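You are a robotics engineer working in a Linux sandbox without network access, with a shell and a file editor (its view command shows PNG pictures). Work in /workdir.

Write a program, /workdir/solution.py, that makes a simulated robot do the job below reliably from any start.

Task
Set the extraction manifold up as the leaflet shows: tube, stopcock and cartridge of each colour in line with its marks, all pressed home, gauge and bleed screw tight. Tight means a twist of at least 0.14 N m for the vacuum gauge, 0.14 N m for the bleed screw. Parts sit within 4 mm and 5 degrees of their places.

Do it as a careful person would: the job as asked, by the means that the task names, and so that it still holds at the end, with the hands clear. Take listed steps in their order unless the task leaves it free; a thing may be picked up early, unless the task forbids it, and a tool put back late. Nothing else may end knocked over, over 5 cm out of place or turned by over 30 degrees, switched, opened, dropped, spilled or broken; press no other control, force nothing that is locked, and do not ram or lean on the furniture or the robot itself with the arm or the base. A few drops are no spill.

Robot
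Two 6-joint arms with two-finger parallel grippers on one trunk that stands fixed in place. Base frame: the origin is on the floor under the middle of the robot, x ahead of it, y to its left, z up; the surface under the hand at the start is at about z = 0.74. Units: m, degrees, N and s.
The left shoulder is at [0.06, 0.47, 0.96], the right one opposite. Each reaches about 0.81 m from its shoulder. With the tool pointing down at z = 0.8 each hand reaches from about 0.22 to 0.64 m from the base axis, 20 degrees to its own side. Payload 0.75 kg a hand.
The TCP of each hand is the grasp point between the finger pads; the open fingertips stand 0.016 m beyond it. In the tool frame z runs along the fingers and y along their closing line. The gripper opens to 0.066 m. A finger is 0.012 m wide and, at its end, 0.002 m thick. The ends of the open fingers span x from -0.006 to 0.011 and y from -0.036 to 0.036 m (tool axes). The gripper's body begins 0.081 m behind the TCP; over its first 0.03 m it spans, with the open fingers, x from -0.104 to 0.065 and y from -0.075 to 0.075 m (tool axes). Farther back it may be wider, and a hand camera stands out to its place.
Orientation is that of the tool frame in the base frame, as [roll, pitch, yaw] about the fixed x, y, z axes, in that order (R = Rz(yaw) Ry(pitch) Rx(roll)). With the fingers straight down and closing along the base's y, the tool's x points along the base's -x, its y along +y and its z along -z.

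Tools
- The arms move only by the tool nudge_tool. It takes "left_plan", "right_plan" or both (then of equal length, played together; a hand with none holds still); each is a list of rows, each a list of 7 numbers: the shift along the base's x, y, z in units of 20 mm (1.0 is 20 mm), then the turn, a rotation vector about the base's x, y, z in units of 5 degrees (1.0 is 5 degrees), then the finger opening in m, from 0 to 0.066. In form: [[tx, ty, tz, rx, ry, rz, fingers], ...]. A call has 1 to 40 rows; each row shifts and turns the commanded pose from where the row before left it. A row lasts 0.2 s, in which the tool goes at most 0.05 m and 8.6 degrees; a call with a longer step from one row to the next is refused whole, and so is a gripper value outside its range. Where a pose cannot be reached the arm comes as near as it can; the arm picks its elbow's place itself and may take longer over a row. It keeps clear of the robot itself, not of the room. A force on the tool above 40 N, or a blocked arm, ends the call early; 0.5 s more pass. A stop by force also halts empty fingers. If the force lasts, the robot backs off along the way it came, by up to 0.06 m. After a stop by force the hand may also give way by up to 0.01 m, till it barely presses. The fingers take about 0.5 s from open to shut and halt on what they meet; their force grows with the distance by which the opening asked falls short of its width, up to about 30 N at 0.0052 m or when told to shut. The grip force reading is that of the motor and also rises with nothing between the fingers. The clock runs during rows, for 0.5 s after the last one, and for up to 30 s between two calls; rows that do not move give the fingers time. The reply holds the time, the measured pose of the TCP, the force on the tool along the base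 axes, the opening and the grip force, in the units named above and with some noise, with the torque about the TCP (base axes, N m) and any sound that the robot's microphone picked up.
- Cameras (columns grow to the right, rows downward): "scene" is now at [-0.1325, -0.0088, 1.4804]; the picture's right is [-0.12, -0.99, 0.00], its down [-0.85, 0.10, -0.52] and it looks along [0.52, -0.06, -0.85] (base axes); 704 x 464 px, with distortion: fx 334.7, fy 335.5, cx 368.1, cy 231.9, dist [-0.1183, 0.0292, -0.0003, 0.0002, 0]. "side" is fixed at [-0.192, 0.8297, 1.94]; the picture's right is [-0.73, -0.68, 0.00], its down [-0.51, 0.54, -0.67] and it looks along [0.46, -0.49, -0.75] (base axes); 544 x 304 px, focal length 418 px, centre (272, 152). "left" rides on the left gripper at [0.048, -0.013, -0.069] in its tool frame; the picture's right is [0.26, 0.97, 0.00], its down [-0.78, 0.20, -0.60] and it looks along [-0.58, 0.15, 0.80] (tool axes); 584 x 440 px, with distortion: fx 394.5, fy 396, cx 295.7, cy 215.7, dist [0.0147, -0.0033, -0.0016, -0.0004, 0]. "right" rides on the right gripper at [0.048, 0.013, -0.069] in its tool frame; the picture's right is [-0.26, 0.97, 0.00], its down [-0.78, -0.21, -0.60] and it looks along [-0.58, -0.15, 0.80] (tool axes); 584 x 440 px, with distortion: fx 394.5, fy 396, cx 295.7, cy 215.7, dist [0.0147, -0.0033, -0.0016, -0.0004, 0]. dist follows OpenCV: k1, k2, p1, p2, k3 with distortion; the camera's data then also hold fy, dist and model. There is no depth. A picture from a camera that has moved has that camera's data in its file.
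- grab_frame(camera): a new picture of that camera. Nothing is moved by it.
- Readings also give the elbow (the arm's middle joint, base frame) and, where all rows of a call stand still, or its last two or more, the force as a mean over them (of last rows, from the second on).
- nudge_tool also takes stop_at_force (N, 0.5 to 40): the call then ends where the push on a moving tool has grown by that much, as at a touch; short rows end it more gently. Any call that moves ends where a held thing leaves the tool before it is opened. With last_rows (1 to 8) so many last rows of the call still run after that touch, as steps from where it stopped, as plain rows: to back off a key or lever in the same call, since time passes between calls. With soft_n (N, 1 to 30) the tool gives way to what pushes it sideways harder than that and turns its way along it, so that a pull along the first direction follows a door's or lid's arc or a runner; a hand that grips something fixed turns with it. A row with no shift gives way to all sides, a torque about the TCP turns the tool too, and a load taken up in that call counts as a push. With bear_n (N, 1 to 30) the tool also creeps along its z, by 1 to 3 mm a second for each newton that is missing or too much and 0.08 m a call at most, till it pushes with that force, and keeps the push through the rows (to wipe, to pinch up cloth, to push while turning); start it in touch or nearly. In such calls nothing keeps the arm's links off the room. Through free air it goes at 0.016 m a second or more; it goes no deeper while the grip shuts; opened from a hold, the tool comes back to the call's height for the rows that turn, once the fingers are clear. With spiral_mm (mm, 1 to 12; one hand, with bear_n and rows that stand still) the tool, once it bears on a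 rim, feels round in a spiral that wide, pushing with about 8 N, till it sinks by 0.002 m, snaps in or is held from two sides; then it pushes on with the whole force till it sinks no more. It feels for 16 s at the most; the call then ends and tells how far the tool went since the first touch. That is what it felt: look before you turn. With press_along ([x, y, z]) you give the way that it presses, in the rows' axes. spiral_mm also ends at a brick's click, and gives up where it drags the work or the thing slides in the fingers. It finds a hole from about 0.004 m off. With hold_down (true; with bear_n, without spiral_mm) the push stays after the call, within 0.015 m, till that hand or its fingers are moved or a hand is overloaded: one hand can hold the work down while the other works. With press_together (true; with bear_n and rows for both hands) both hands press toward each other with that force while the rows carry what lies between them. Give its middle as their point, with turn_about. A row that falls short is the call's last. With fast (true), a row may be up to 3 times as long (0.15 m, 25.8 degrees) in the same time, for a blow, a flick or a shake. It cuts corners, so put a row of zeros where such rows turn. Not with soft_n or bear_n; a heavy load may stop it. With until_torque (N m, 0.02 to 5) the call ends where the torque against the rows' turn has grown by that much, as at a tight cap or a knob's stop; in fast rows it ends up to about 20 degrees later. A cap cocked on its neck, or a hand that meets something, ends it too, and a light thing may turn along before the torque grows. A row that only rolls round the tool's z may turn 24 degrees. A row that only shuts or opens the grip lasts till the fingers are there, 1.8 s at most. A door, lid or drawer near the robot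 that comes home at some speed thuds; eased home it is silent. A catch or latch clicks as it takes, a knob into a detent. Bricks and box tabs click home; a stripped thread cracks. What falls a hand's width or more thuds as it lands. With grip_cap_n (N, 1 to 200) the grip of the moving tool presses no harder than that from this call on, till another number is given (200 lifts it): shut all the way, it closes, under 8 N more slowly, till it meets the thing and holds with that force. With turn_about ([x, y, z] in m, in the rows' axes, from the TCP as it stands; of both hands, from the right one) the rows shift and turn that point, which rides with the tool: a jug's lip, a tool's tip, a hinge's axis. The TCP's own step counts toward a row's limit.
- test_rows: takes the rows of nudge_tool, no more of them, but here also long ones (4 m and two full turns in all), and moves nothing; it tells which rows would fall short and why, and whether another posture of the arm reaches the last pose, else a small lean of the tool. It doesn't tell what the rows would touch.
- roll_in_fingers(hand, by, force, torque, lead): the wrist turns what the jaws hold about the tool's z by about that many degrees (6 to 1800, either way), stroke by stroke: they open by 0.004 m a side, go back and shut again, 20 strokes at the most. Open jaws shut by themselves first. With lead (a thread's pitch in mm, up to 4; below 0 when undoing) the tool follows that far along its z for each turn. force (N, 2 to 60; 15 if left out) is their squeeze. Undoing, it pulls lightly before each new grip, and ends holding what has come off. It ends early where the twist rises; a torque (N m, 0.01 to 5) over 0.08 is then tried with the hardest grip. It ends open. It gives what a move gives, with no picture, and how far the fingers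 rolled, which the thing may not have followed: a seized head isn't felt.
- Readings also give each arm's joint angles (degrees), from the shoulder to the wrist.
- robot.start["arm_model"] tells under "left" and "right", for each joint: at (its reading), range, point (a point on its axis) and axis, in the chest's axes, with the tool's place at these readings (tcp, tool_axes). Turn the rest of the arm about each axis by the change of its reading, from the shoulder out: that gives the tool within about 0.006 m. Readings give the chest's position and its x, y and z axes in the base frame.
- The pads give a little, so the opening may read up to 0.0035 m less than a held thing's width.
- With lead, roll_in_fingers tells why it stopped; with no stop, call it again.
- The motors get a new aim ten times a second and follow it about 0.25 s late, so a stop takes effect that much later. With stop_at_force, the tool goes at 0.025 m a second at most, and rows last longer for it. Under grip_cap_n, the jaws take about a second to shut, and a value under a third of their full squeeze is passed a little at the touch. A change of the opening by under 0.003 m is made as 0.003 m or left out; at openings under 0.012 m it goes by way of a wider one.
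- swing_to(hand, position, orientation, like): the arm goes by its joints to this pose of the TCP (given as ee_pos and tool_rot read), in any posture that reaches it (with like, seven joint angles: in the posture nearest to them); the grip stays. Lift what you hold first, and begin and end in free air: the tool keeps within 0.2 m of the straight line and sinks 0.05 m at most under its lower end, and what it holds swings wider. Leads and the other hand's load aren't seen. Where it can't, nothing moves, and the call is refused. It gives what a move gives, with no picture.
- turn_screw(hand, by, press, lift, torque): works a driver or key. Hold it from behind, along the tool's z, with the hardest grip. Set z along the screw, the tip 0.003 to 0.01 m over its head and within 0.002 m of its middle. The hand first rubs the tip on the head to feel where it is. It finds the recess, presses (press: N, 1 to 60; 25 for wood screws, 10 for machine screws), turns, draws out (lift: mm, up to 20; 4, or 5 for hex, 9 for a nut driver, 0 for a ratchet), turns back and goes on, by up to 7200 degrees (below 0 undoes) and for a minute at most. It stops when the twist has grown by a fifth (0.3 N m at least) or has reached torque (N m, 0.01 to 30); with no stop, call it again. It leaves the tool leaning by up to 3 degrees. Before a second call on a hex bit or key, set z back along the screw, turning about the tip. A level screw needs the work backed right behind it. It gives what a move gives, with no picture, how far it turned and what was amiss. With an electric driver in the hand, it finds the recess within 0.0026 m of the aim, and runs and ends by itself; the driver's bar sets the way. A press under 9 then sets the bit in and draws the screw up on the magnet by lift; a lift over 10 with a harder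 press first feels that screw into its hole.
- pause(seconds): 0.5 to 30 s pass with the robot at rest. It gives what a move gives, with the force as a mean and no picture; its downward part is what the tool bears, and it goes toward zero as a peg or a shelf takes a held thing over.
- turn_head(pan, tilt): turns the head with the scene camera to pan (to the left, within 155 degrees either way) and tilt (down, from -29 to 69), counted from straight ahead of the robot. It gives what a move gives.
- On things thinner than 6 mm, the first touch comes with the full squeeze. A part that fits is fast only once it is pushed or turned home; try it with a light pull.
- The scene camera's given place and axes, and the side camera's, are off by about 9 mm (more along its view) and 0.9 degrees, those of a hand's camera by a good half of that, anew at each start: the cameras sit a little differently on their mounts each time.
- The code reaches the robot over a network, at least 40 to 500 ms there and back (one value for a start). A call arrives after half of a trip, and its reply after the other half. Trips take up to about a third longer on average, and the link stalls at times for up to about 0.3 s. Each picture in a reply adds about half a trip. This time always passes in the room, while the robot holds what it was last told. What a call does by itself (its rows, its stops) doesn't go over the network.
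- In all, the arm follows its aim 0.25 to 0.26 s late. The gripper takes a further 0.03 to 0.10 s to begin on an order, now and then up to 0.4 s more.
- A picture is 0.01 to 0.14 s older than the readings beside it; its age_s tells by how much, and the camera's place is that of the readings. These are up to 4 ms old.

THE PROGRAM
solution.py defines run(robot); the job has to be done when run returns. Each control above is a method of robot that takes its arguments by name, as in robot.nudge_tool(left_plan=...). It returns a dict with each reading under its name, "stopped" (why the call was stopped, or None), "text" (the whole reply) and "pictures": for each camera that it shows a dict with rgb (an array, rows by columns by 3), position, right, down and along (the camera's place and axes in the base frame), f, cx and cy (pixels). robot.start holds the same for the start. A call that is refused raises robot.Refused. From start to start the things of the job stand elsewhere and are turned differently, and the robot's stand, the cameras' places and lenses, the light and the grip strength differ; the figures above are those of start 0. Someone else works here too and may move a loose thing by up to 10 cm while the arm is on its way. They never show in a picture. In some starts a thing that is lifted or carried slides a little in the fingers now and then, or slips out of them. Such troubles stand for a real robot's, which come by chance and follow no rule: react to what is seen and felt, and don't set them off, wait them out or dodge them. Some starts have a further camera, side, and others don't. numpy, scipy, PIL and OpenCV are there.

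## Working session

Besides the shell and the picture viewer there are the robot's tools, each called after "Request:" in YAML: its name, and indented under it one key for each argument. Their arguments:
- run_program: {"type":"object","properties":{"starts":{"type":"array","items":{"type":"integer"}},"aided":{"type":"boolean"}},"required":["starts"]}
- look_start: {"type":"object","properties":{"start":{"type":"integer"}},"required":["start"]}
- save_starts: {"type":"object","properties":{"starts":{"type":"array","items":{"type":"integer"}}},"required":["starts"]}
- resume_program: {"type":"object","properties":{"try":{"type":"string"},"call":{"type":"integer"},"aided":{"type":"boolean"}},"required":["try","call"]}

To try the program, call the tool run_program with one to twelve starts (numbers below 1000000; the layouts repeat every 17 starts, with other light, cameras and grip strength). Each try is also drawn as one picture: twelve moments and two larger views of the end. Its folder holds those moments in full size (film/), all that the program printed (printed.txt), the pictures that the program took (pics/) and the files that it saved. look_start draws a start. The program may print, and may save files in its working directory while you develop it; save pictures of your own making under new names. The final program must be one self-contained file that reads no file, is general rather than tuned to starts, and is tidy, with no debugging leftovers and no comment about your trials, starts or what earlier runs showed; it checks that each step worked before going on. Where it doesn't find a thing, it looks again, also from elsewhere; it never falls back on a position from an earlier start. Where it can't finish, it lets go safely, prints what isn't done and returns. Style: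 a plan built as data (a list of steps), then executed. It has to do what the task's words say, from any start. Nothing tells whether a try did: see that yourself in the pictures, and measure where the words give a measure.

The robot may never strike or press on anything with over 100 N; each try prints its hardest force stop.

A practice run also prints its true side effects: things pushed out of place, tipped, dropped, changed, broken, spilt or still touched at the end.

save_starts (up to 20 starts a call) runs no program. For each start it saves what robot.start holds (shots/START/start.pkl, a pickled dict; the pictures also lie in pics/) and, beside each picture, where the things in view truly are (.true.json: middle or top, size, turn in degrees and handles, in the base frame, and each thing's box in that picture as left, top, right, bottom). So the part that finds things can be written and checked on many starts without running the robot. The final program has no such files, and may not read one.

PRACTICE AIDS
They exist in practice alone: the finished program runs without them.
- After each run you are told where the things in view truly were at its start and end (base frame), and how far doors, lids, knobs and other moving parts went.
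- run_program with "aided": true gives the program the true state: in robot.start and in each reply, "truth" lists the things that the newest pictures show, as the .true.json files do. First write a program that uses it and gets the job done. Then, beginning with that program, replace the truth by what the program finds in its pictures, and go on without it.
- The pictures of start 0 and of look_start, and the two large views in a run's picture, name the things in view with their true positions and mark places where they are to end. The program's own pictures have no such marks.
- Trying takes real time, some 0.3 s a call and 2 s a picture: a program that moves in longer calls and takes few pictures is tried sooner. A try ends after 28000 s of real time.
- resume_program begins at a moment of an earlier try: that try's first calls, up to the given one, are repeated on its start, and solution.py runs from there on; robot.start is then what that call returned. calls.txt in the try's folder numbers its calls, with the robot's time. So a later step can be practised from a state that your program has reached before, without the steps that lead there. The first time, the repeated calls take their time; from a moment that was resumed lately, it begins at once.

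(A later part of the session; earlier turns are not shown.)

```bash
cd /workdir/dev; cat p7_hand.py p8_racks.py
```

```text
# ----------------------------------------------------------------------------------------------
# The hands: arms that see
# ----------------------------------------------------------------------------------------------

STRETCH, MOVED = 0.975, 15 * MM
# What the robot keeps its hands out of: its base, and a radius round each arm's pedestal.
BASE_FRONT, BASE_TOP, PEDESTAL = 0.195, 0.835, 0.12
PAD = np.array([2, 0, 6]) * MM
# Slack of a fit (mm, degrees) and its searches (pixels): before the arm's errors are known, at the first
# look after a long way, and at a look soon after another.
ROUGH_LOOK = {"slack": (12, 12, 6, 2, 2, 4), "searches": (48, 16, 6, 4)}
FIRST_LOOK = {"slack": (8, 8, 2, 0.5, 0.5, 3), "searches": (32, 10, 6, 4)}
NEXT_LOOK = {"slack": (1.5, 1.5, 1.2, 0.3, 0.3, 0.5), "searches": (14, 6, 4)}
Load = namedtuple("Load", "model grip taken")


@lru_cache
def hand_points(opening):
    """Points all over the fingers and the front of the gripper, in the tool's axes."""
    points = []
    for z in np.arange(16, -61, -5.0):
        half, thick = min(5 + 0.28 * (16 - z), 17.6) + 10 * (z < -32), min(1.7 + 0.436 * (16 - z), 26)
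        middle = max(3.5 - 0.078 * (16 - z), 0)
        points += [(middle + x, side * (opening / MM / 2 + y), z)
                   for side in (1, -1) for x in (-half, 0, half) for y in (0.1 * (16 - z), thick)]
    rail = [(x, z) for x in (-22, 0, 22) for z in (-75, -100)]
    camera = (35, -78), (48, -70), (61, -71), (68, -87)
    housing = (-40, -87), (-60, -92), (-80, -95), (-105, -97), (-120, -120)
    for profile, half in ((rail, 77), (camera, 32), (housing, 28), (((-42, -145), (42, -145)), 42)):
        points += [(x, y, z) for x, z in profile for y in np.linspace(-half, half, half // 6)]
    return np.array(points) * MM


def stretch_cost(stretch):
    return sum(weight * np.maximum(excess, 0) ** 2
               for weight, excess in ((30, stretch - 0.9), (300, stretch - 0.945), (10, 0.42 - stretch)))


def sound(fit):
    """Whether a fit is borne out all round, or else mostly, with the thing just where it was expected."""
    if fit.support > 0.6 and np.linalg.norm(fit.change[:3]) < (6 if fit.support > 0.75 else 2) * MM:
        return fit.weakest > 0.1 and fit.doubt < 3 * MM
    return fit.support > 0.45 and fit.weakest > 0.25 and fit.doubt < 2.5 * MM


class Hand(Arm):
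    """An arm with a camera, which keeps the map up to date."""

    def __init__(self, robot, side, bench):
        super().__init__(robot, side)
        self.bench = bench
        self.load = None
        self.mount, self.bench_colour, self.mount_support = None, None, 0.0
        self.calibrate(robot.start["pictures"][side])

    def calibrate(self, data):
        """Learns from a picture of the open fingers how the camera really sits on the hand."""
        picture = Picture(data)
        picture.frame = inverse(self.tool) @ picture.frame
        fit = Fit(picture, fingers(WIDEST), [], np.eye(4), (8, 8, 8, 0.7, 0.7, 0.7), searches=(64, 24, 8, 4))
        if fit.support >= self.mount_support:
            self.mount, self.bench_colour = inverse(fit.frame) @ picture.frame, picture.bench
            self.mount_support = fit.support

    def stretch(self, targets):
        return self.linkage.stretch(np.asarray(targets))

    def distance(self, frame):
        return np.linalg.norm(frame[:3, 3] - self.linkage.shoulder)

    def bearing(self, place):
        """The heading from the shoulder to a place."""
        x, y = place[:2] - self.linkage.shoulder[:2]
        return np.degrees(np.arctan2(y, x))

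    # Seeing

    def grab(self):
        reply = self.robot.grab_frame(camera=self.side)
        self.listen(reply)
        return reply["pictures"][self.side]

    def picture(self):
        return Picture(self.grab(), self.tool @ self.mount, self.bench_colour)

    def scene(self, without):
        """What the camera may see besides one model."""
        scene = [(fingers(self.width), self.tool)]
        scene += [(t.model, t.frame) for t in self.bench.things if np.linalg.norm((t.frame - self.tool)[:3, 3]) < 0.55]
        if self.load:
            scene.append((self.load.model, self.tool @ self.load.grip))
        return [(model, frame) for model, frame in scene if model is not without]

    def find(self, picture, thing, focus=(0, 0, 0), manner=FIRST_LOOK, others=()):
        """The fit of a thing at its place on the map or else some way from it, if there is a sound one."""
        others = self.scene(thing.model) + list(others)
        fit = Fit(picture, thing.model, others, thing.frame, pivot=focus, **manner)
        if not sound(fit):
            guesses = search_bench(picture, kinds_in(picture), thing.probes, thing.frame[:2, 3], (0.12, 0.12),
                                   yaw_of(thing.frame) + np.arange(-30, 31, 3), 3 * MM, base=thing.frame[2, 3])
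            fits = [Fit(picture, thing.model, others, guess, pivot=focus, **dict(manner, searches=FIRST_LOOK["searches"]))
                    for _, guess in guesses]
            fit = max(fits, key=lambda f: sound(f) * f.support)
        return fit if sound(fit) else None

    def settle(self, thing, seen, focus=(0, 0, 0)):
        """Moves a thing on the map to where it is seen, and tells how far that is. Its height is known,
        and corrects the hand's."""
        was, now, swing = apply(thing.frame, focus), apply(seen, focus), yaw_of(seen @ inverse(thing.frame))
        self.correct(self.offsets, self.shift + UP * (was - now)[2])
        thing.move_to(planar(*now[:2], swing, was[2]) @ pose(-was) @ thing.frame)
        return np.linalg.norm((now - was)[:2]) + 0.1 * abs(np.radians(swing))

    def glance(self, thing, focus):
        """Follows the load in the hand, and a thing if it shows well where the map has it. Returns the fit."""
        picture = self.picture()
        if self.load:
            self.regard_load(picture)
        fit = Fit(picture, thing.model, self.scene(thing.model), thing.frame, pivot=focus, **NEXT_LOOK)
        if sound(fit):
            self.settle(thing, fit.frame, focus)
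            picture.frame = self.tool @ self.mount
        return fit

    def look(self, thing, focus=(0, 0, 0), first=False):
        """Places the thing anew on the map, and the load in the hand, from one picture."""
        if first:
            picture = self.picture()
            if self.load:
                self.regard_load(picture)
        else:
            fit = self.glance(thing, focus)
            if sound(fit) or fit.matches.count < 100:
                return
            picture = fit.matches.picture
        fit = self.find(picture, thing, focus)
        if not fit:
            raise Lost(thing)
        if self.settle(thing, fit.frame, focus) > MOVED:
            raise Moved(f"the {thing.name} has moved")

    def regard_load(self, picture):
        """Sees how the load sits now; it can slide and turn in the plane of the pads, and roll between them."""
        model, grip, taken = self.load
        pads, axes = apply(inverse(taken), PAD), planar(0, 0, heading_of(inverse(taken)))[:3, :3]
        fits = []
        for slack, searches in (((2, 1.2, 2, 1.2, 3, 6), (16, 6, 4)), ((5, 1.2, 8, 1.2, 10, 10), (56, 16, 6, 4))):
            fits.append(Fit(picture, model, self.scene(model), self.tool @ taken, slack, pads, searches, axes))
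            if fits[-1].weakest > 0.4:
                break
        fit = fits[-1] if fits[-1].support > fits[0].support + 0.1 else fits[0]
        if fit.support > 0.35:
            was = grip  #D
            grip = inverse(self.tool) @ fit.frame
            if np.linalg.norm((apply(grip, pads) - apply(was, pads))) > 2.5 * MM or lean_of(inverse(was) @ grip) > 3.5: log('SLIDE', _who(), fmt(inverse(was @ pose(pads)) @ grip @ pose(pads)), 's%.2f' % fit.support)  #D
            self.load = Load(model, grip, taken if fit is fits[0] else grip)
        return fit

    def view(self, place, heading, tilt, distance):
        """A pose from which the place shows just beyond the gap between the fingertips."""
        ray = unit(np.array([20, 0, 16]) * MM - self.mount[:3, 3])
        return self.within_reach(tool_pose(place, heading, tilt) @ pose(-self.mount[:3, 3] - distance * ray))

    # Moving

    def within_reach(self, target):
        """The target, drawn toward the shoulder, set more upright and rolled back as far as need be."""
        for _ in range(120):
            excess = self.linkage.excess(self.linkage.joints(target))
            if self.stretch(target) > STRETCH:
                target = pose(unit((self.linkage.shoulder - target[:3, 3]) * (1, 1, 0)) * 5 * MM) @ target
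            elif excess[3:].any():
                swing = np.cross(UP, target[:3, 2]) if excess[3:5].any() else UP * np.sign(excess[5])
                target = pose(target[:3, 3], turn(0.03 * unit(swing)) @ target[:3, :3])
            else:
                break
        return target

    def strain(self, target):
        """What it costs the arm to be at the target; infinite if it cannot, or if the hand would meet the robot."""
        joints, stretch = self.linkage.joints(target), self.stretch(target)
        if stretch > STRETCH + 0.01 or self.linkage.excess(joints).any():
            return np.inf
        if target[0, 3] < 0.4:
            points = apply(target, hand_points(0.03))
            on_base = (points[:, 0] < BASE_FRONT) & (points[:, 2] < BASE_TOP)
            if on_base.any() or np.linalg.norm(points[:, :2] - self.linkage.shoulder[:2], axis=1).min() < PEDESTAL:
                return np.inf
        return stretch_cost(stretch) + 0.03 * joints[5] ** 2 + 0.3 * ramp(np.degrees(joints[4]), 28, 10) ** 2

    def clearance(self, tools, points):
        """How near the points, given in the tool's axes, come to the bench or to a thing on it, up to 45 mm."""
        return self.bench.gaps(np.vstack([apply(tool, points) for tool in tools]), 45 * MM).min()

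    @property
    def points(self):
        """Points all over the hand and its load."""
        carried = [apply(self.load.grip, self.load.model.edges(UP)[0][::4])] if self.load else []
        return np.vstack([hand_points(self.opening), *carried])

    def vantage(self, hover, place):
        """The camera looks forward past the fingertips, so it sees a place below from some way back, and with
        the tool not too flat. Returns such a pose, and one over the hover pose that it can go straight on to."""
        points, backward = self.points, apply(planar(0, 0, heading_of(hover)), (-1, 0, 0))
        steeper = pose(rotation=spin(1, max(np.arcsin(-hover[:3, 2] @ backward) - np.radians(32), 0)))
        for height in np.arange(0, 0.09, 0.01):
            over = lift(height) @ hover
            for back in np.arange(0.01, 0.13, 0.01):
                view = pose(back * backward) @ over @ steeper
                x, _, z = apply(inverse(view), place) - self.mount[:3, 3]
                if -x > 0.42 * z:
                    break
            if self.clearance(self.linkage.between(over, view, 10 * MM), points) > 8 * MM:
                break
        return self.within_reach(view), self.within_reach(over)

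    def travel(self, target, within=4 * MM):
        """Goes to the target, rising as far as it takes to pass over everything on the way."""
        start, points = self.tool, self.points
        lowest = max(start[2, 3], target[2, 3])
        for height in np.arange(lowest, max(BENCH + 0.4, lowest + MM), 0.015):
            ends = [self.within_reach(lift(height - end[2, 3]) @ end) for end in (start, target)]
            route = [self.within_reach(tool) for tool in self.linkage.route(*ends)]
            if self.clearance(route, points) > 18 * MM:
                break
        self.go(*route, target, within=within, step=40 * MM)

    @property
    def parking(self):
        x, y, _ = self.linkage.shoulder
        return tool_pose((x + 0.24, y, BENCH + 0.29), 0)

    @property
    def parked(self):
        return self.miss(self.parking) < 30 * MM

    def park(self):
        if not self.parked:
            self.travel(self.parking, within=25 * MM)
# ----------------------------------------------------------------------------------------------
# The survey: what the racks hold, and how far the arms are off their readings
# ----------------------------------------------------------------------------------------------

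ARM_DOUBT = np.r_[np.radians([0.8, 0.3, 0.3, 3.0, 2.0, 2.5]), np.array([4, 4, 3]) * MM]
# How far the scene camera's map may be off as a whole, and each thing on it (x, y, yaw).
MAP_DOUBT, PLACE_DOUBT = np.array([14 * MM, 12 * MM, 0.7]), np.array([7 * MM, 7 * MM, 2.5])
# From where a rack is looked at, one try after the other: swing, tilt, distance, and how far it is searched for.
RACK_VIEWS = ((0, 25, 0.25, 0.03), (0, 20, 0.27, 0.04), (20, 15, 0.27, 0.04), (-20, 30, 0.25, 0.06))
Sighting = namedtuple("Sighting", "hand readings thing in_tool")


def shown(picture, kinds, frame, points, kind):
    """For each row of points of a thing (mm), how much of it looks like a kind of surface."""
    pixels = picture.project(apply(frame, np.array(points) * MM))
    return (picture.sample(pixels, kinds[kind]) * picture.shows(pixels)).mean(1)


def read_rack(picture, kinds, others, kind, rough, reach):
    """Takes the rack for one of this kind; returns how well that holds, the rack and its fit."""
    rack = make_rack(kind)
    frame = search_bench(picture, kinds, rack.probes, rough[:2, 3], (reach, reach),
                         yaw_of(rough) + np.arange(-10, 11, 2), 2 * MM, 1)[0][1]
    slots, certainty = (np.arange(5) - 2) * RACK_PITCH, 1.0
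    for _ in range(2):
        if kind != "screw":
            band = [[(x + dx, 0, RACKS[kind][3] + BANDS[kind] + dz) for dx in (-3, 0, 3) for dz in (-5, -2, 2, 5)]
                    for x in slots]
            evidence = np.array([shown(picture, kinds, frame, band, colour) for colour in COLOURS]).T
            order = linear_sum_assignment(-evidence)[1]
            rack, certainty = make_rack(kind, [COLOURS[k] for k in order]), evidence[range(5), order].min()
        fit = Fit(picture, rack.model, others, frame, **ROUGH_LOOK)
        frame = fit.frame
    if kind == "stopcock":
        handles = [[(x, -13, z) for z in (20, 23, 26)] for x in slots]
        certainty = min(certainty, shown(picture, kinds, frame, handles, "vivid").mean())
    return sound(fit) * (certainty > 0.3) * fit.support, rack, fit


class Survey:
    """Finds the errors of both arms and the places of things that best fit all sightings of those things."""

    def __init__(self, bench, hands):
        self.bench, self.hands, self.sightings, self.kinds = bench, hands, [], set(RACKS)
        self.rough = {thing: thing.frame for thing in bench.things}

    def read(self, hand, rack):
        """Learns from close by what a rack holds."""
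        place, middle = rack.frame[:3, 3], UP * 0.6 * rack.model.corners[:, 2].max()
        facing = hand.bearing(place) + wrap(2 * (yaw_of(rack.frame) + 90 - hand.bearing(place))) / 2
        guesses = [(kind, angle) for kind in self.kinds for angle in (0, 180)[:1 + (kind in ("stopcock", "screw"))]]
        for swing, tilt, distance, reach in RACK_VIEWS:
            hand.travel(hand.view(place + middle, facing + swing, tilt, distance), within=10 * MM)
            picture = hand.picture()
            kinds, others = kinds_in(picture), hand.scene(rack.model)
            (score, read, fit), kind, angle = max(
                ((read_rack(picture, kinds, others, kind, rack.frame @ planar(0, 0, angle), reach), kind, angle)
                 for kind, angle in guesses), key=lambda found: (found[0][0], found[0][2].support))
            log('READ', rack.name, kind, '%.2f' % score, fmt(inverse(rack.frame @ planar(0, 0, angle)) @ fit.frame))  #D
            if score > 0.72:
                self.kinds.remove(kind)
                read.frame, self.rough[read] = rack.frame @ planar(0, 0, angle), self.rough.pop(rack) @ planar(0, 0, angle)
                self.bench.racks[self.bench.racks.index(rack)] = read
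                return self.record(hand, read, fit.frame)
            place = fit.frame[:3, 3] if fit.support > 0.6 else rack.frame[:3, 3]
        raise Trouble(f"the {rack.name} cannot be made out")

    def record(self, hand, thing, seen):
        if np.linalg.norm((seen - thing.frame)[:2, 3]) > (35 if self.sightings else 60) * MM:
            self.sightings = [sighting for sighting in self.sightings if sighting.thing is not thing]
            self.rough[thing] = planar(*seen[:2, 3], yaw_of(seen), BENCH) @ inverse(thing.frame) @ self.rough[thing]
        self.sightings.append(Sighting(hand, hand.joints - hand.offsets, thing, inverse(hand.tool) @ seen))
        best = least_squares(self._misfit, np.zeros(21 + 3 * len(self.rough)), loss="soft_l1", f_scale=3)
        errors, frames = self._unpack(best.x)
        for other, error in errors.items():
            other.correct(error[:6], error[6:])
        for other, frame in frames.items():
            other.frame = frame
        log('CAL', hand.side, thing.name, np.degrees(hand.offsets).round(2), (hand.shift * 1e3).round(1), 'map', best.x[18:21].round(1), 'own', best.x[21:].reshape(-1, 3)[list(frames).index(thing)].round(1), 'res', best.fun[-6:].round(1), 'rms %.2f' % best.fun[len(best.x):].std())  #D

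    def _unpack(self, unknowns):
        whole, changes = planar(*unknowns[18:21] * MAP_DOUBT), unknowns[21:].reshape(-1, 3) * PLACE_DOUBT
        return (dict(zip(self.hands, unknowns[:18].reshape(2, 9) * ARM_DOUBT)),
                {thing: whole @ frame @ planar(*change) for (thing, frame), change in zip(self.rough.items(), changes)})

    def _misfit(self, unknowns):
        errors, frames = self._unpack(unknowns)
        misfits = [unknowns]
        for hand, readings, thing, in_tool in self.sightings:
            tool = pose(errors[hand][6:] - hand.shift) @ hand.linkage.tool(readings + errors[hand][:6])
            off = inverse(frames[thing]) @ tool @ in_tool
            misfits += [off[:3, 3] / MM, 3 * np.degrees(turn_vector(off[:3, :3]))]
        return np.concatenate(misfits)

    def circle(self, hand, thing):
        """Sights one thing from several sides."""
        for swing, tilt in ((-80, 20), (-35, 0), (35, 35), (80, 15)):
            place = thing.frame[:3, 3] + UP * 0.04
            view = hand.view(place, hand.bearing(place) + swing, tilt, 0.24)
            if np.isfinite(hand.strain(view)) and hand.clearance([view], hand_points(WIDEST)) > 0.04:
                hand.travel(view, within=15 * MM)
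                fit = hand.find(hand.picture(), thing, manner=ROUGH_LOOK)
                if fit and fit.support > 0.6:
                    self.record(hand, thing, fit.frame)
```

```bash
cd /workdir/dev; cat p9_plan.py dbg.py drun.py
```

```text
# ----------------------------------------------------------------------------------------------
# Choosing grasps, and where the tank should stand
# ----------------------------------------------------------------------------------------------

# How high a thing is taken, how wide it is there and how far the fingers open for it (mm); from which
# sides (None if it is round) and with what tilts; how high over its seat it meets the mouth (mm).
Handling = namedtuple("Handling", "height width opening headings tilts entry")
HANDLING = {
    "carrier": Handling(54, 38, 56, (0, 180), (0, 8, 16, 24, -8, -16, -24), 89),
    "tube": Handling(67, 16, 25, None, (0, 8, 16, 24), 48),
    "lid": Handling(51, 26, 44, (0, 180), (0, 10, 20, 30, -10, -20, -30), 27),
    "gauge": Handling(30, 40, 54, None, (0, 10, 20, 30, 40, 48), 1.5),
    "bleed screw": Handling(26, 25.4, 40, None, (0, 10, 20, 30, 40, 48), 1.5),
    "stopcock": Handling(29, 12, 23, (90, 78, 102, 65, 115, -90, -65, -115), (0, 10, 20, 28, 35, 42), 8),
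    "cartridge": Handling(58, 15.6, 26, None, (0, 10, 20, 28, 35, 42, 49, 56), 8),
}
HOVER = 30 * MM
# How much further than usual the pads go past a stopcock's axis, to keep off its handle.
OFF_HANDLE = 2.5 * MM
# Where the open tank may be taken by a wall: x, y, heading, the most tilt, and what a metre of way costs there.
Wall = namedtuple("Wall", "x y heading tilt price")
LONG_WALLS = [Wall(x * way, y, 90 - 90 * way, 40 if x == -100 else 28, 1 + abs(x) / 25)
              for x in (-100, -55, 0, 55, 100) for y in (-36, 36) for way in (1, -1)]
END_WALLS = [Wall(x, 0, heading, 40, 7) for x in (-137, 137) for heading in (90, -90)]
# The tank as it is when each kind of part is fetched: boxes of some length, width and height (mm).
CLOSED_TANK = (300, 78, 112), (272, 36, 146)
TANK_BULK = {"tube": [(280, 78, TANK_RIM)], "gauge": CLOSED_TANK[:1], "bleed screw": CLOSED_TANK, "stopcock": CLOSED_TANK,
             "cartridge": (*CLOSED_TANK, (156, 20, 211))}
WALL_HEIGHT, REGRASP = 88, 0.3
# What a plan costs, whether it takes the tank the other way round, and its first move, if it has one.
Move = namedtuple("Move", "cost turned hand wall frames")


def held_at(point, heading, tilt):
    """The tool's pose when its pads hold the point (mm)."""
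    return tool_pose(np.array(point) * MM, heading, tilt) @ pose(-PAD)


def opening_for(kind, start=np.eye(4)):
    """How far the fingers open for a thing; wider if they are to swivel it into a start pose as they shut."""
    return min(round(HANDLING[kind].opening + 0.011 * lean_of(start) ** 2) * MM, WIDEST)


def grips_for(kind):
    """The tool's poses in a thing's axes, each with a cost for being awkward."""
    handling = HANDLING[kind]
    for heading in handling.headings or (0,):
        for tilt in handling.tilts:
            grip, awkward = held_at((0, 0, handling.height), heading, tilt), 0.15 * (tilt / 40) ** 2 + 0.05 * (tilt < 0)
            awkward += ramp(tilt, 35, 60) ** 2
            if kind == "stopcock":
                awkward += abs(wrap(heading - 90)) / 1000
                if heading > 0:
                    grip = pose(apply(planar(0, 0, heading), (OFF_HANDLE, 0, 0))) @ grip
            yield grip, awkward


class Stands:
    """Places and directions that a thing may have on the bench, as arrays that broadcast."""

    def __init__(self, x, y, yaw, limit=STRETCH):
        self.x, self.y, self.yaw, self.limit = x, y, yaw, limit

    @classmethod
    def at(cls, frame):
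        return cls(*frame[:2, 3], yaw_of(frame))

    def place(self, point):
        cos, sin = np.cos(np.radians(self.yaw)), np.sin(np.radians(self.yaw))
        return self.x + cos * point[0] - sin * point[1], self.y + sin * point[0] + cos * point[1]

    def strain(self, hand, seat, grip, is_round=False, most_roll=150):
        """What it costs the hand to hold a thing at that seat of each stand; infinite if it cannot."""
        wrist = grip @ pose(-UP * hand.linkage.hand)
        x, y, z = hand.linkage.shoulder
        xs, ys = self.place((seat if is_round else seat @ wrist)[:3, 3])
        away = np.hypot(xs - x, ys - y) + is_round * wrist[0, 3]
        stretch = np.hypot(away, BENCH + (seat @ wrist)[2, 3] - z) / (hand.linkage.upper + hand.linkage.fore)
        roll = 0 if is_round else wrap(np.degrees(np.arctan2(ys - y, xs - x)) - self.yaw - heading_of(seat @ grip))
        return np.where((stretch < self.limit) & (np.abs(roll) < most_roll), stretch_cost(stretch), np.inf)

    def apart(self, tool, points, size):
        """How far a hand's points are from a box (mm) at each stand, at least."""
        points, half, gap = apply(tool, points), np.array(size) * MM / 2, -np.inf
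        points = points[points[:, 2] < BENCH + 2 * half[2] + 8 * MM]
        for angle in (self.yaw, self.yaw + 90, heading_of(tool), heading_of(tool) + 90):
            cos, sin, skew = np.cos(np.radians(angle)), np.sin(np.radians(angle)), np.radians(angle - self.yaw)
            along = np.multiply.outer(cos, points[:, 0]) + np.multiply.outer(sin, points[:, 1])
            middle, spread = cos * self.x + sin * self.y, half[0] * np.abs(np.cos(skew)) + half[1] * np.abs(np.sin(skew))
            gap = np.maximum(gap, np.maximum(along.min(-1) - middle, middle - along.max(-1)) - spread)
        return gap

    def room(self, free):
        """How far the tank at each stand is from the nearest place on the map that is not free."""
        distances = cv2.distanceTransform(np.pad(free, 1), cv2.DIST_L2, 5)[1:-1, 1:-1]
        distances = (distances - cv2.distanceTransform(1 - free, cv2.DIST_L2, 5)) * MAP_CELL
        least = np.inf
        for point in product(np.linspace(-0.14, 0.14, 13), (-0.039, 0, 0.039)):
            cells = [np.rint((v - corner) / MAP_CELL).astype(int).clip(0, count - 1)
                     for v, corner, count in zip(self.place(point), MAP_CENTRE - MAP_REACH, free.shape)]
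            least = np.minimum(least, distances[cells[0], cells[1]])
        return least


def footprints(things, margin=0.0):
    """The cells of the map that the things stand on."""
    covered = np.zeros(np.rint(2 * MAP_REACH / MAP_CELL).astype(int), np.uint8)
    for thing in things:
        cells = (apply(thing.frame, thing.outline(margin))[:, :2] - MAP_CENTRE + MAP_REACH) / MAP_CELL
        cv2.fillConvexPoly(covered, np.rint(cells[:, ::-1] * 16).astype(np.int32), 1, shift=4)
    return covered


def free_spot(bench, hand, grip):
    """A place at the side of the bench where a hand can set the carrier or the lid down."""
    xs, ys = np.arange(0.2, 0.62, 0.02), np.sign(hand.linkage.shoulder[1]) * np.arange(0.1, 0.66, 0.02)
    yaws = np.arange(0, 360, 15)
    stands = Stands(xs[:, None], ys, yaws[:, None, None], STRETCH - 0.04)
    room = stands.room(bench.ground & ~footprints(bench.things))
    inner = np.minimum(*[np.abs(stands.place((x, 0))[1]) for x in (-0.15, 0.15)])
    costs = stands.strain(hand, lift(0.04), grip, most_roll=100) + np.where(room > 0.025, 0.1 * np.abs(ys), np.inf)
    costs = costs + 0.3 * ramp(room, 0.07, 0.025) ** 2 + ramp(inner, 0.24, 0)
    if not np.isfinite(costs.min()):
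        raise Trouble("there is no free place on the bench")
    k, i, j = np.unravel_index(costs.argmin(), costs.shape)
    return planar(xs[i], ys[j], yaws[k], BENCH)


class Errand(namedtuple("Errand", "kind source part target seat")):
    """A thing or a part of one (then source is its rack) that goes to a seat, given in the target's axes."""

    @property
    def name(self):
        return f"{self.part.colour} {self.kind}" if self.kind in BANDS else self.kind

    @property
    def start(self):
        """Where it is, in its source's axes."""
        return self.source.seat(self.part) if self.part else np.eye(4)

    @property
    def entry(self):
        """How high over its seat it meets the mouth."""
        return self.target.size[2] * MM - self.seat[2, 3] if self.target.is_rack else HANDLING[self.kind].entry * MM

    def effort(self, hands, stands):
        """What the errand costs, at best, with the tank at each stand."""
        handling, best = HANDLING[self.kind], np.inf
        is_round, over = handling.headings is None, lift(self.entry + HOVER + STACKING[self.target.name]) @ self.seat
        start, points = self.source.frame @ self.start, hand_points(handling.opening * MM)
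        for hand, (grip, awkward) in product(hands, grips_for(self.kind)):
            fetch = np.inf
            for swing in (-90, -45, 0, 45, 90) if is_round else (0,):
                tool = (planar(*start[:2, 3], hand.bearing(start[:3, 3]) + swing, start[2, 3]) if is_round else start) @ grip
                cost = max(hand.strain(tool), hand.strain(lift(0.04) @ tool))
                if np.isfinite(cost):
                    for size in TANK_BULK.get(self.kind, ()):
                        cost = cost + 2 * ramp(stands.apart(tool, points, size), 0.02, -0.03) ** 2
                    fetch = np.minimum(fetch, cost)
            if np.isfinite(fetch).any():
                best = np.minimum(best, fetch + awkward + stands.strain(hand, over, grip, is_round))
        if self.part in (GAUGE, BLEED):
            upright = held_at((0, 0, handling.height), 0, 0)
            best = best + np.minimum(*[2 * stands.strain(hand, over, upright, True) for hand in hands])
        return best


class Stations:
    """Plans the moves of the open tank, on a grid of stands that has its present one in it."""

    def __init__(self, bench, hands):
        self.bench, self.hands, self.efforts = bench, hands, {}
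        (x, y), yaw = bench.tank.frame[:2, 3], yaw_of(bench.tank.frame)
        xs, ys = [v + 0.02 * np.arange(min(round((low - v) / 0.02), 0), max(round((high - v) / 0.02), 0) + 1)
                  for v, low, high in ((x, 0.26, 0.62), (y, -0.24, 0.24))]
        self.shape = (36, len(xs), len(ys))
        self.here = [np.ravel_multi_index((k, np.abs(xs - x).argmin(), np.abs(ys - y).argmin()), self.shape)
                     for k in (0, 18)]
        limit = np.full(self.shape, STRETCH - 0.02)
        limit.flat[self.here] = STRETCH
        self.stands = Stands(xs[:, None], ys, yaw + 10.0 * np.arange(36)[:, None, None], limit)

    def frame(self, index):
        k, i, j = np.unravel_index(index, self.shape)
        return planar(self.stands.x[i, 0], self.stands.y[j], self.stands.yaw[k, 0, 0], BENCH)

    def next_move(self, phases, aside=None):
        """The first move of the best plan for phases, which are lists of errands, with one thing out of the way."""
        bench, costs = self.bench, 0.0
        for index in reversed(range(len(phases))):
            gone = [aside] + [errand.source for phase in phases[:index] for errand in phase if not errand.part]
            obstacles = [t for t in bench.things if t not in bench.tank.stack + gone]
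            room = self.stands.room(bench.ground & ~footprints(obstacles) | footprints([bench.tank]))
            empty = bench.carrier not in bench.tank.stack + gone[1:]
            costs = costs + 0.3 * ramp(room, 0.02, -0.01) ** 2 + self._cost(phases[index])
            costs, leads, holds = self._spread(costs, room, LONG_WALLS + END_WALLS * empty)
        here = min(self.here[:1 + empty], key=lambda node: costs.flat[node])
        log('COST %.2f' % costs.flat[here])  #D
        node, count, frames = leads[here], costs.size, []
        hand, wall = holds[node // count - 1] if node >= count else (None, None)
        while node >= count:
            frames.append(self.frame(node % count))
            node = leads[node]
        return Move(costs.flat[here], here != self.here[0], hand, wall, frames)

    def _cost(self, errands):
        """The cost of a phase at each stand, by the hardest errand of each kind."""
        for errand in errands:
            if errand.name not in self.efforts:
                self.efforts[errand.name] = np.broadcast_to(errand.effort(self.hands, self.stands), self.shape)
        return sum(np.max([self.efforts[errand.name] for errand in errands if errand.kind == kind], 0)
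                   for kind in {errand.kind for errand in errands})

    def _spread(self, goal_costs, room, walls):
        """The least cost from each stand on, by way of holds on the tank's walls and the moves they allow.
        Nodes are the stands, first with no hold and then with each; leads gives the next node on the way."""
        count, cells = goal_costs.size, np.arange(goal_costs.size).reshape(self.shape)
        toll = np.where(room > -0.015, 1 + 60 * ramp(room, 0.025, -0.015) ** 3, np.inf)
        holds, edges = [], []
        for hand, wall in product(self.hands, walls):
            grip = held_at((wall.x, wall.y, WALL_HEIGHT + 15), wall.heading, wall.tilt)
            strain = self.stands.strain(hand, np.eye(4), grip, most_roll=115)
            rate = (toll * (wall.price + 3 * strain)).ravel()
            holds.append((hand, wall))
            first, able = len(holds) * count, np.flatnonzero(np.isfinite(rate))
            edges += [(able + first, able, REGRASP + strain.flat[able]), (able, able + first, np.full(len(able), 1e-6))]
            for step in ((1, 0, 0), (0, 1, 0), (0, 0, 1), (0, 1, 1), (0, 1, -1)):
                others = np.roll(np.pad(cells, ((0, 0), (1, 1), (1, 1)), constant_values=-1), step, (0, 1, 2))
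                others = others[:, 1:-1, 1:-1].ravel()[able]
                joined = (others >= 0) & np.isfinite(rate[others])
                ends = able[joined], others[joined]
                weights = 0.01 * np.linalg.norm(step) * (rate[ends[0]] + rate[ends[1]])
                edges += [(ends[0] + first, ends[1] + first, weights), (ends[1] + first, ends[0] + first, weights)]
        goal, goals = (len(holds) + 1) * count, np.flatnonzero(np.isfinite(goal_costs))
        edges.append((np.full(len(goals), goal), goals, goal_costs.flat[goals] + 1e-6))
        sources, targets, weights = map(np.concatenate, zip(*edges))
        costs, leads = dijkstra(csr_matrix((weights, (sources, targets)), (goal + 1, goal + 1)), indices=goal,
                                return_predecessors=True)
        return costs[:count].reshape(self.shape), np.where(leads == goal, -1, leads), holds


def errands_for(bench):
    """For each kind of thing, the errands that are still to be done."""
    errands = {kind: [] for kind in HANDLING}
    for thing in (bench.carrier, bench.lid):
        if thing not in bench.tank.stack:
            errands[thing.name].append(Errand(thing.name, thing, None, bench.tank, lift(STACKING[thing.name])))
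    for rack in bench.racks:
        for part in rack.holds:
            target = bench.carrier if part.kind == "tube" else bench.lid
            errands[part.kind].append(Errand(part.kind, rack, part, target, seat_for(part)))
    return errands
import pickle as _pk, time as _time, os as _os, sys as _sys
np.set_printoptions(precision=3, suppress=True, linewidth=200)
Cylinder.through = 0
_LOG = open('log.txt', 'w'); _REC = []; _S = {'n': 0, 'calls': 0, 'clock': 0.0, 'grabs': 0}
def log(*a): _LOG.write('[%d %.0fs] ' % (_S['calls'], _S['clock']) + ' '.join(str(v) for v in a) + '\n'); _LOG.flush()
def rec(tag, r): _REC.append((tag, r))
def save(): _pk.dump(_REC, open('log.pkl', 'wb'))
def fmt(f): return '(%.1f %.1f %.1f|%.1f %.1f %.1f)' % (*f[:3, 3] * 1e3, *np.degrees(turn_vector(f[:3, :3])))
def _who():
    f, o = _sys._getframe(2), []
    while f and len(o) < 4:
        if f.f_code.co_name[0] not in '<_' and f.f_code.co_name not in ('send', 'glide', 'reach', 'run'): o.append(f.f_code.co_name)
        f = f.f_back
    return '<'.join(o)
_fit0 = Fit.__init__
def _fit(self, picture, model, others, guess, *a, **k):
    _fit0(self, picture, model, others, guess, *a, **k)
    if not hasattr(picture, 'n'): _S['n'] += 1; picture.n = _S['n']; picture.drawn = []
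    m = self.matches; who = _who()
    if 'make_out' in who: return
    log('   fit p%d %s s%.2f w%.2f d%.2f n%d ch' % (picture.n, who, self.support, self.weakest, self.doubt * 1e3, m.count), (self.change[:3] * 1e3).round(1), np.degrees(self.change[3:]).round(1))
    if 'read_rack' not in who and 'make_out' not in who: _REC.append(dict(n=picture.n, k=_S['grabs'] - 1, call=_S['calls'], who=who, frame=picture.frame.copy(), bench=picture.bench, model=model, others=others, guess=guess, a=a, kw=k, result=self.frame, truth=_S.get('last', {}).get('truth')))
    if 'read_rack' in who and self.support < 0.75: return
    e, q = self._nearest(m.predict(self.frame), 1.0)
    picture.drawn.append((picture.project(apply(self.frame, m.points)), e, q))
    im = np.clip(picture.colours * picture.bench * (170 / picture.bench.mean()), 0, 255).astype('uint8')
    for px, e, q in picture.drawn:
        for p, ee, qq in zip(px, e, q):
            cv2.circle(im, tuple(int(v) for v in np.clip(p, -99, 999) * 16), 12, (0, 255, 0) if abs(ee) < 1.5 and qq > 0.12 else (255, 0, 0) if qq > 0.12 else (0, 200, 255), -1, cv2.LINE_AA, 4)
    im = np.ascontiguousarray(im[::-1, ::-1, ::-1]); cv2.putText(im, 'p%d c%d %s' % (picture.n, _S['calls'], who), (4, 14), 0, 0.42, (0, 255, 255), 1, cv2.LINE_AA)
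    cv2.imwrite('p%03d.jpg' % picture.n, im, [1, 88])
Fit.__init__ = _fit
class Spy:
    def __init__(self, robot): self._r = robot
    def __getattr__(self, name):
        f = getattr(self._r, name)
        if name in ('start', 'Refused'): return f
        def call(*a, **k):
            plan = next((x for x in k if x.endswith('_plan')), None); left = _S.get('drop')
            if plan and left is not None and plan[:-5] == _S['dropper'] and k[plan][0][6] == 0:
                rows = k[plan]; _S['drop'] -= len(rows)
                if _S['drop'] < 0:
                    _S['drop'] = None; wide = min(_S['held'] + 0.012, 0.066)
                    f(**{plan: rows[:left] + [[*w[:6], wide] for w in rows[left:left + 2]][:40 - left]}); _S['calls'] += 1
                    r = dict(f(**{plan: [[0.0] * 7]}), stopped='forced drop'); _S['calls'] += 1; _S['last'] = r; log('FORCED DROP')
                    return r
            r = f(*a, **k); _S['calls'] += 1; _S['clock'] = r.get('clock', _S['clock']); _S['last'] = r
            _S['grabs'] += name == 'grab_frame'
            if name == 'grab_frame' and 'heard' in r['text']: log('GRAB HEARD', [l for l in r['text'].split('\n') if 'heard' in l])
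            if name != 'grab_frame':
                h = 'left' if 'left_plan' in k or k.get('hand') == 'left' else 'right'; rows = k.get(h + '_plan', [])
                o = {x: v for x, v in k.items() if not x.endswith('plan')}
                extra = [l[:150] for l in dict.fromkeys(r['text'].split('\n')) if not l.startswith(('left_', 'right_', 'clock', 'chest', 'head', 'left joints', 'right joints', 'stops so far'))]
                log('   ', name[:5], h[0], len(rows), _who(), o or '', 'F', np.array(r[h + '_contact_force']), 'w%.1f' % (r[h + '_grip_width'] * 1e3), 'z%.1f' % (r[h + '_ee_pos'][2] * 1e3), *extra)
            return r
        return call
_glide0 = Arm.glide
def _glide(self, *t, **k):
    r = _glide0(self, *t, **k); e = self.tool[:3, 3] - t[-1][:3, 3]
    log('      miss', (e * 1e3).round(1), np.degrees(turn_vector(self.tool[:3, :3] @ t[-1][:3, :3].T)).round(1), *(('sag', np.degrees(self.sag).round(2), 'play', np.degrees(self.play).round(2)) if _S.get('kf') else ()))
    return r
Arm.glide = _glide
def truth(*names):
    for t in _S['last'].get('truth', []):
        if any(n.replace(' tube', ' collection').replace('black ', '').replace('brass ', '').replace(' cartridge', ' ') in t['name'] and n.split()[-1] in t['name'] for n in names): log('   TRUE', t['name'], *[t.get(k) for k in ('centre', 'yaw', 'tilt', 'foot_top_z')])

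def rel(a, b):
    b = b.replace(' tube', ' collection')
    T = [[t for t in _S['last'].get('truth', []) if n in t['name']] for n in (a, b)]
    if T[0] and T[1]:
        p, q = T[0][0], T[1][0]; f = planar(*p['centre'][:2], p['yaw'], BENCH)
        log('   TRUE', b, 'in', a, (apply(inverse(f), q['centre']) * 1e3).round(1), 'yaw', wrap(q['yaw'] - p['yaw']), 'tilts', p.get('tilt'), q.get('tilt'), 'foot', q['foot_top_z'], 'base', p['centre'], p['yaw'])
    else: log('   TRUE unseen', a, b)

DROPS = {}
def random_drops(robot, n, kinds):
    g = np.random.default_rng(int(abs(robot.start['left_ee_pos'][0] * 1e4 + robot.start['right_ee_pos'][1] * 3e5)))
    for kind in g.choice(kinds, n, replace=n > len(kinds)):
        DROPS.setdefault(g.choice(COLOURS) + ' ' + kind if kind in BANDS else str(kind), []).append(int(g.integers(4, 27)))
    log('DROPS', DROPS)
_close0 = Fitter.close_on
def _close(self, name, width):
    _close0(self, name, width); _S['held'] = self.width; todo = DROPS.get(name)
    if todo and 'tighten' not in _who() + _sys._getframe(1).f_code.co_name: _S['drop'], _S['dropper'] = todo.pop(0), self.side
Fitter.close_on = _close
_let0 = Fitter.let_go
def _let(self, *a, **k): _S['drop'] = None; _let0(self, *a, **k)
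Fitter.let_go = _let
_make0 = make_out
def make_out(bench, views):
    frame = _make0(bench, views); st = bench.stray
    _REC.append(dict(n=-2, ks=[v.k for v in views], frames=[v.picture.frame for v in views], bench=views[0].picture.bench, scenes=[v.scene for v in views], name=st.name, part=next(iter(st.holds), None), result=frame, call=_S['calls'], truth=_S['last'].get('truth'), things=[(t.name, t.frame, dict(t.holds)) for t in bench.things], ground=bench.ground))
    return frame
_sur0 = Surplus.__init__
def _sur(self, *a, **k): _sur0(self, *a, **k); self.k = _S['grabs'] - 1
Surplus.__init__ = _sur
class _P(_pk.Pickler):
    def persistent_id(self, o):
        if isinstance(o, Spy): return 'robot'
        if isinstance(o, type) and globals().get(o.__name__) is o: return o.__name__
def checkpoint(crew):
    _P(open('ck%d.pkl' % _S['calls'], 'wb')).dump((crew, dict(_S, last={})))
    log('CK', _S['calls'], 'step', _S['step'])
def restore(robot):
    class U(_pk.Unpickler):
        def persistent_load(self, p): return robot if p == 'robot' else globals()[p]
    crew, s = U(open(RESUME, 'rb')).load(); _S.update(s, grabs=0); b = crew.bench
    for h in crew.hands: h.__dict__.setdefault('drags', [4.0])
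    if hasattr(b, 'bare'): b.ground = cv2.erode(b.bare, np.ones((5, 5))); crew.aside = []
    b.__dict__.setdefault('stray', None); crew.swings = list(getattr(crew, 'swings', (-15, 75, -35, 35, -75, 15))); crew.__dict__.setdefault('mapped', True)
    for t in b.things: t._models = {}
    for h in crew.hands:
        if h.linkage.limits[4, 0] < 0: h.linkage.limits += np.radians([8, -8]); h.linkage.limits[3], h.linkage.limits[4, 0] = np.radians((-120, 120)), np.radians(10)
    return crew
def _alarm(*a): raise RuntimeError('watchdog')
def run(robot):
    import signal; signal.signal(signal.SIGALRM, _alarm); signal.alarm(int(WATCH))
    robot = Spy(robot); crew = restore(robot) if RESUME else Crew(robot); first = _S.get('step', 0); trouble = None
    if RANDOM: random_drops(robot, *RANDOM)
    h = crew.holder
    if h and h.width < 3 * MM:
        e, h.load, h.choice = h.choice.errand, None, None; crew.bench.lose(e.source, e.part, h.tool[:3, 3]); trouble = Trouble('old drop')
    for i, (words, step, *args) in list(enumerate(PLAN))[first:LAST]:
        _S['step'] = i; log('######', i, words); checkpoint(crew)
        for attempt in range(TRIES):
            try:
                if trouble: crew.recover(trouble)
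                trouble = None; step(crew, *args); break
            except Trouble as t:
                trouble = t; log('TROUBLE', type(t).__name__, t, '@', _tb()); checkpoint(crew)
            except Exception:
                log('CRASH', repr(_sys.exc_info()[1]), _tb()); print('crashed in', words); _dump(); return
        else: print('failed in', words, trouble); _dump(); return
    _dump(); log('DONE')
def _tb():
    import traceback; return '<'.join('%s:%d' % (f.name, f.lineno) for f in traceback.extract_tb(_sys.exc_info()[2])[:0:-1])
def _dump(): _P(open('fits.pkl', 'wb')).dump(_REC)
```

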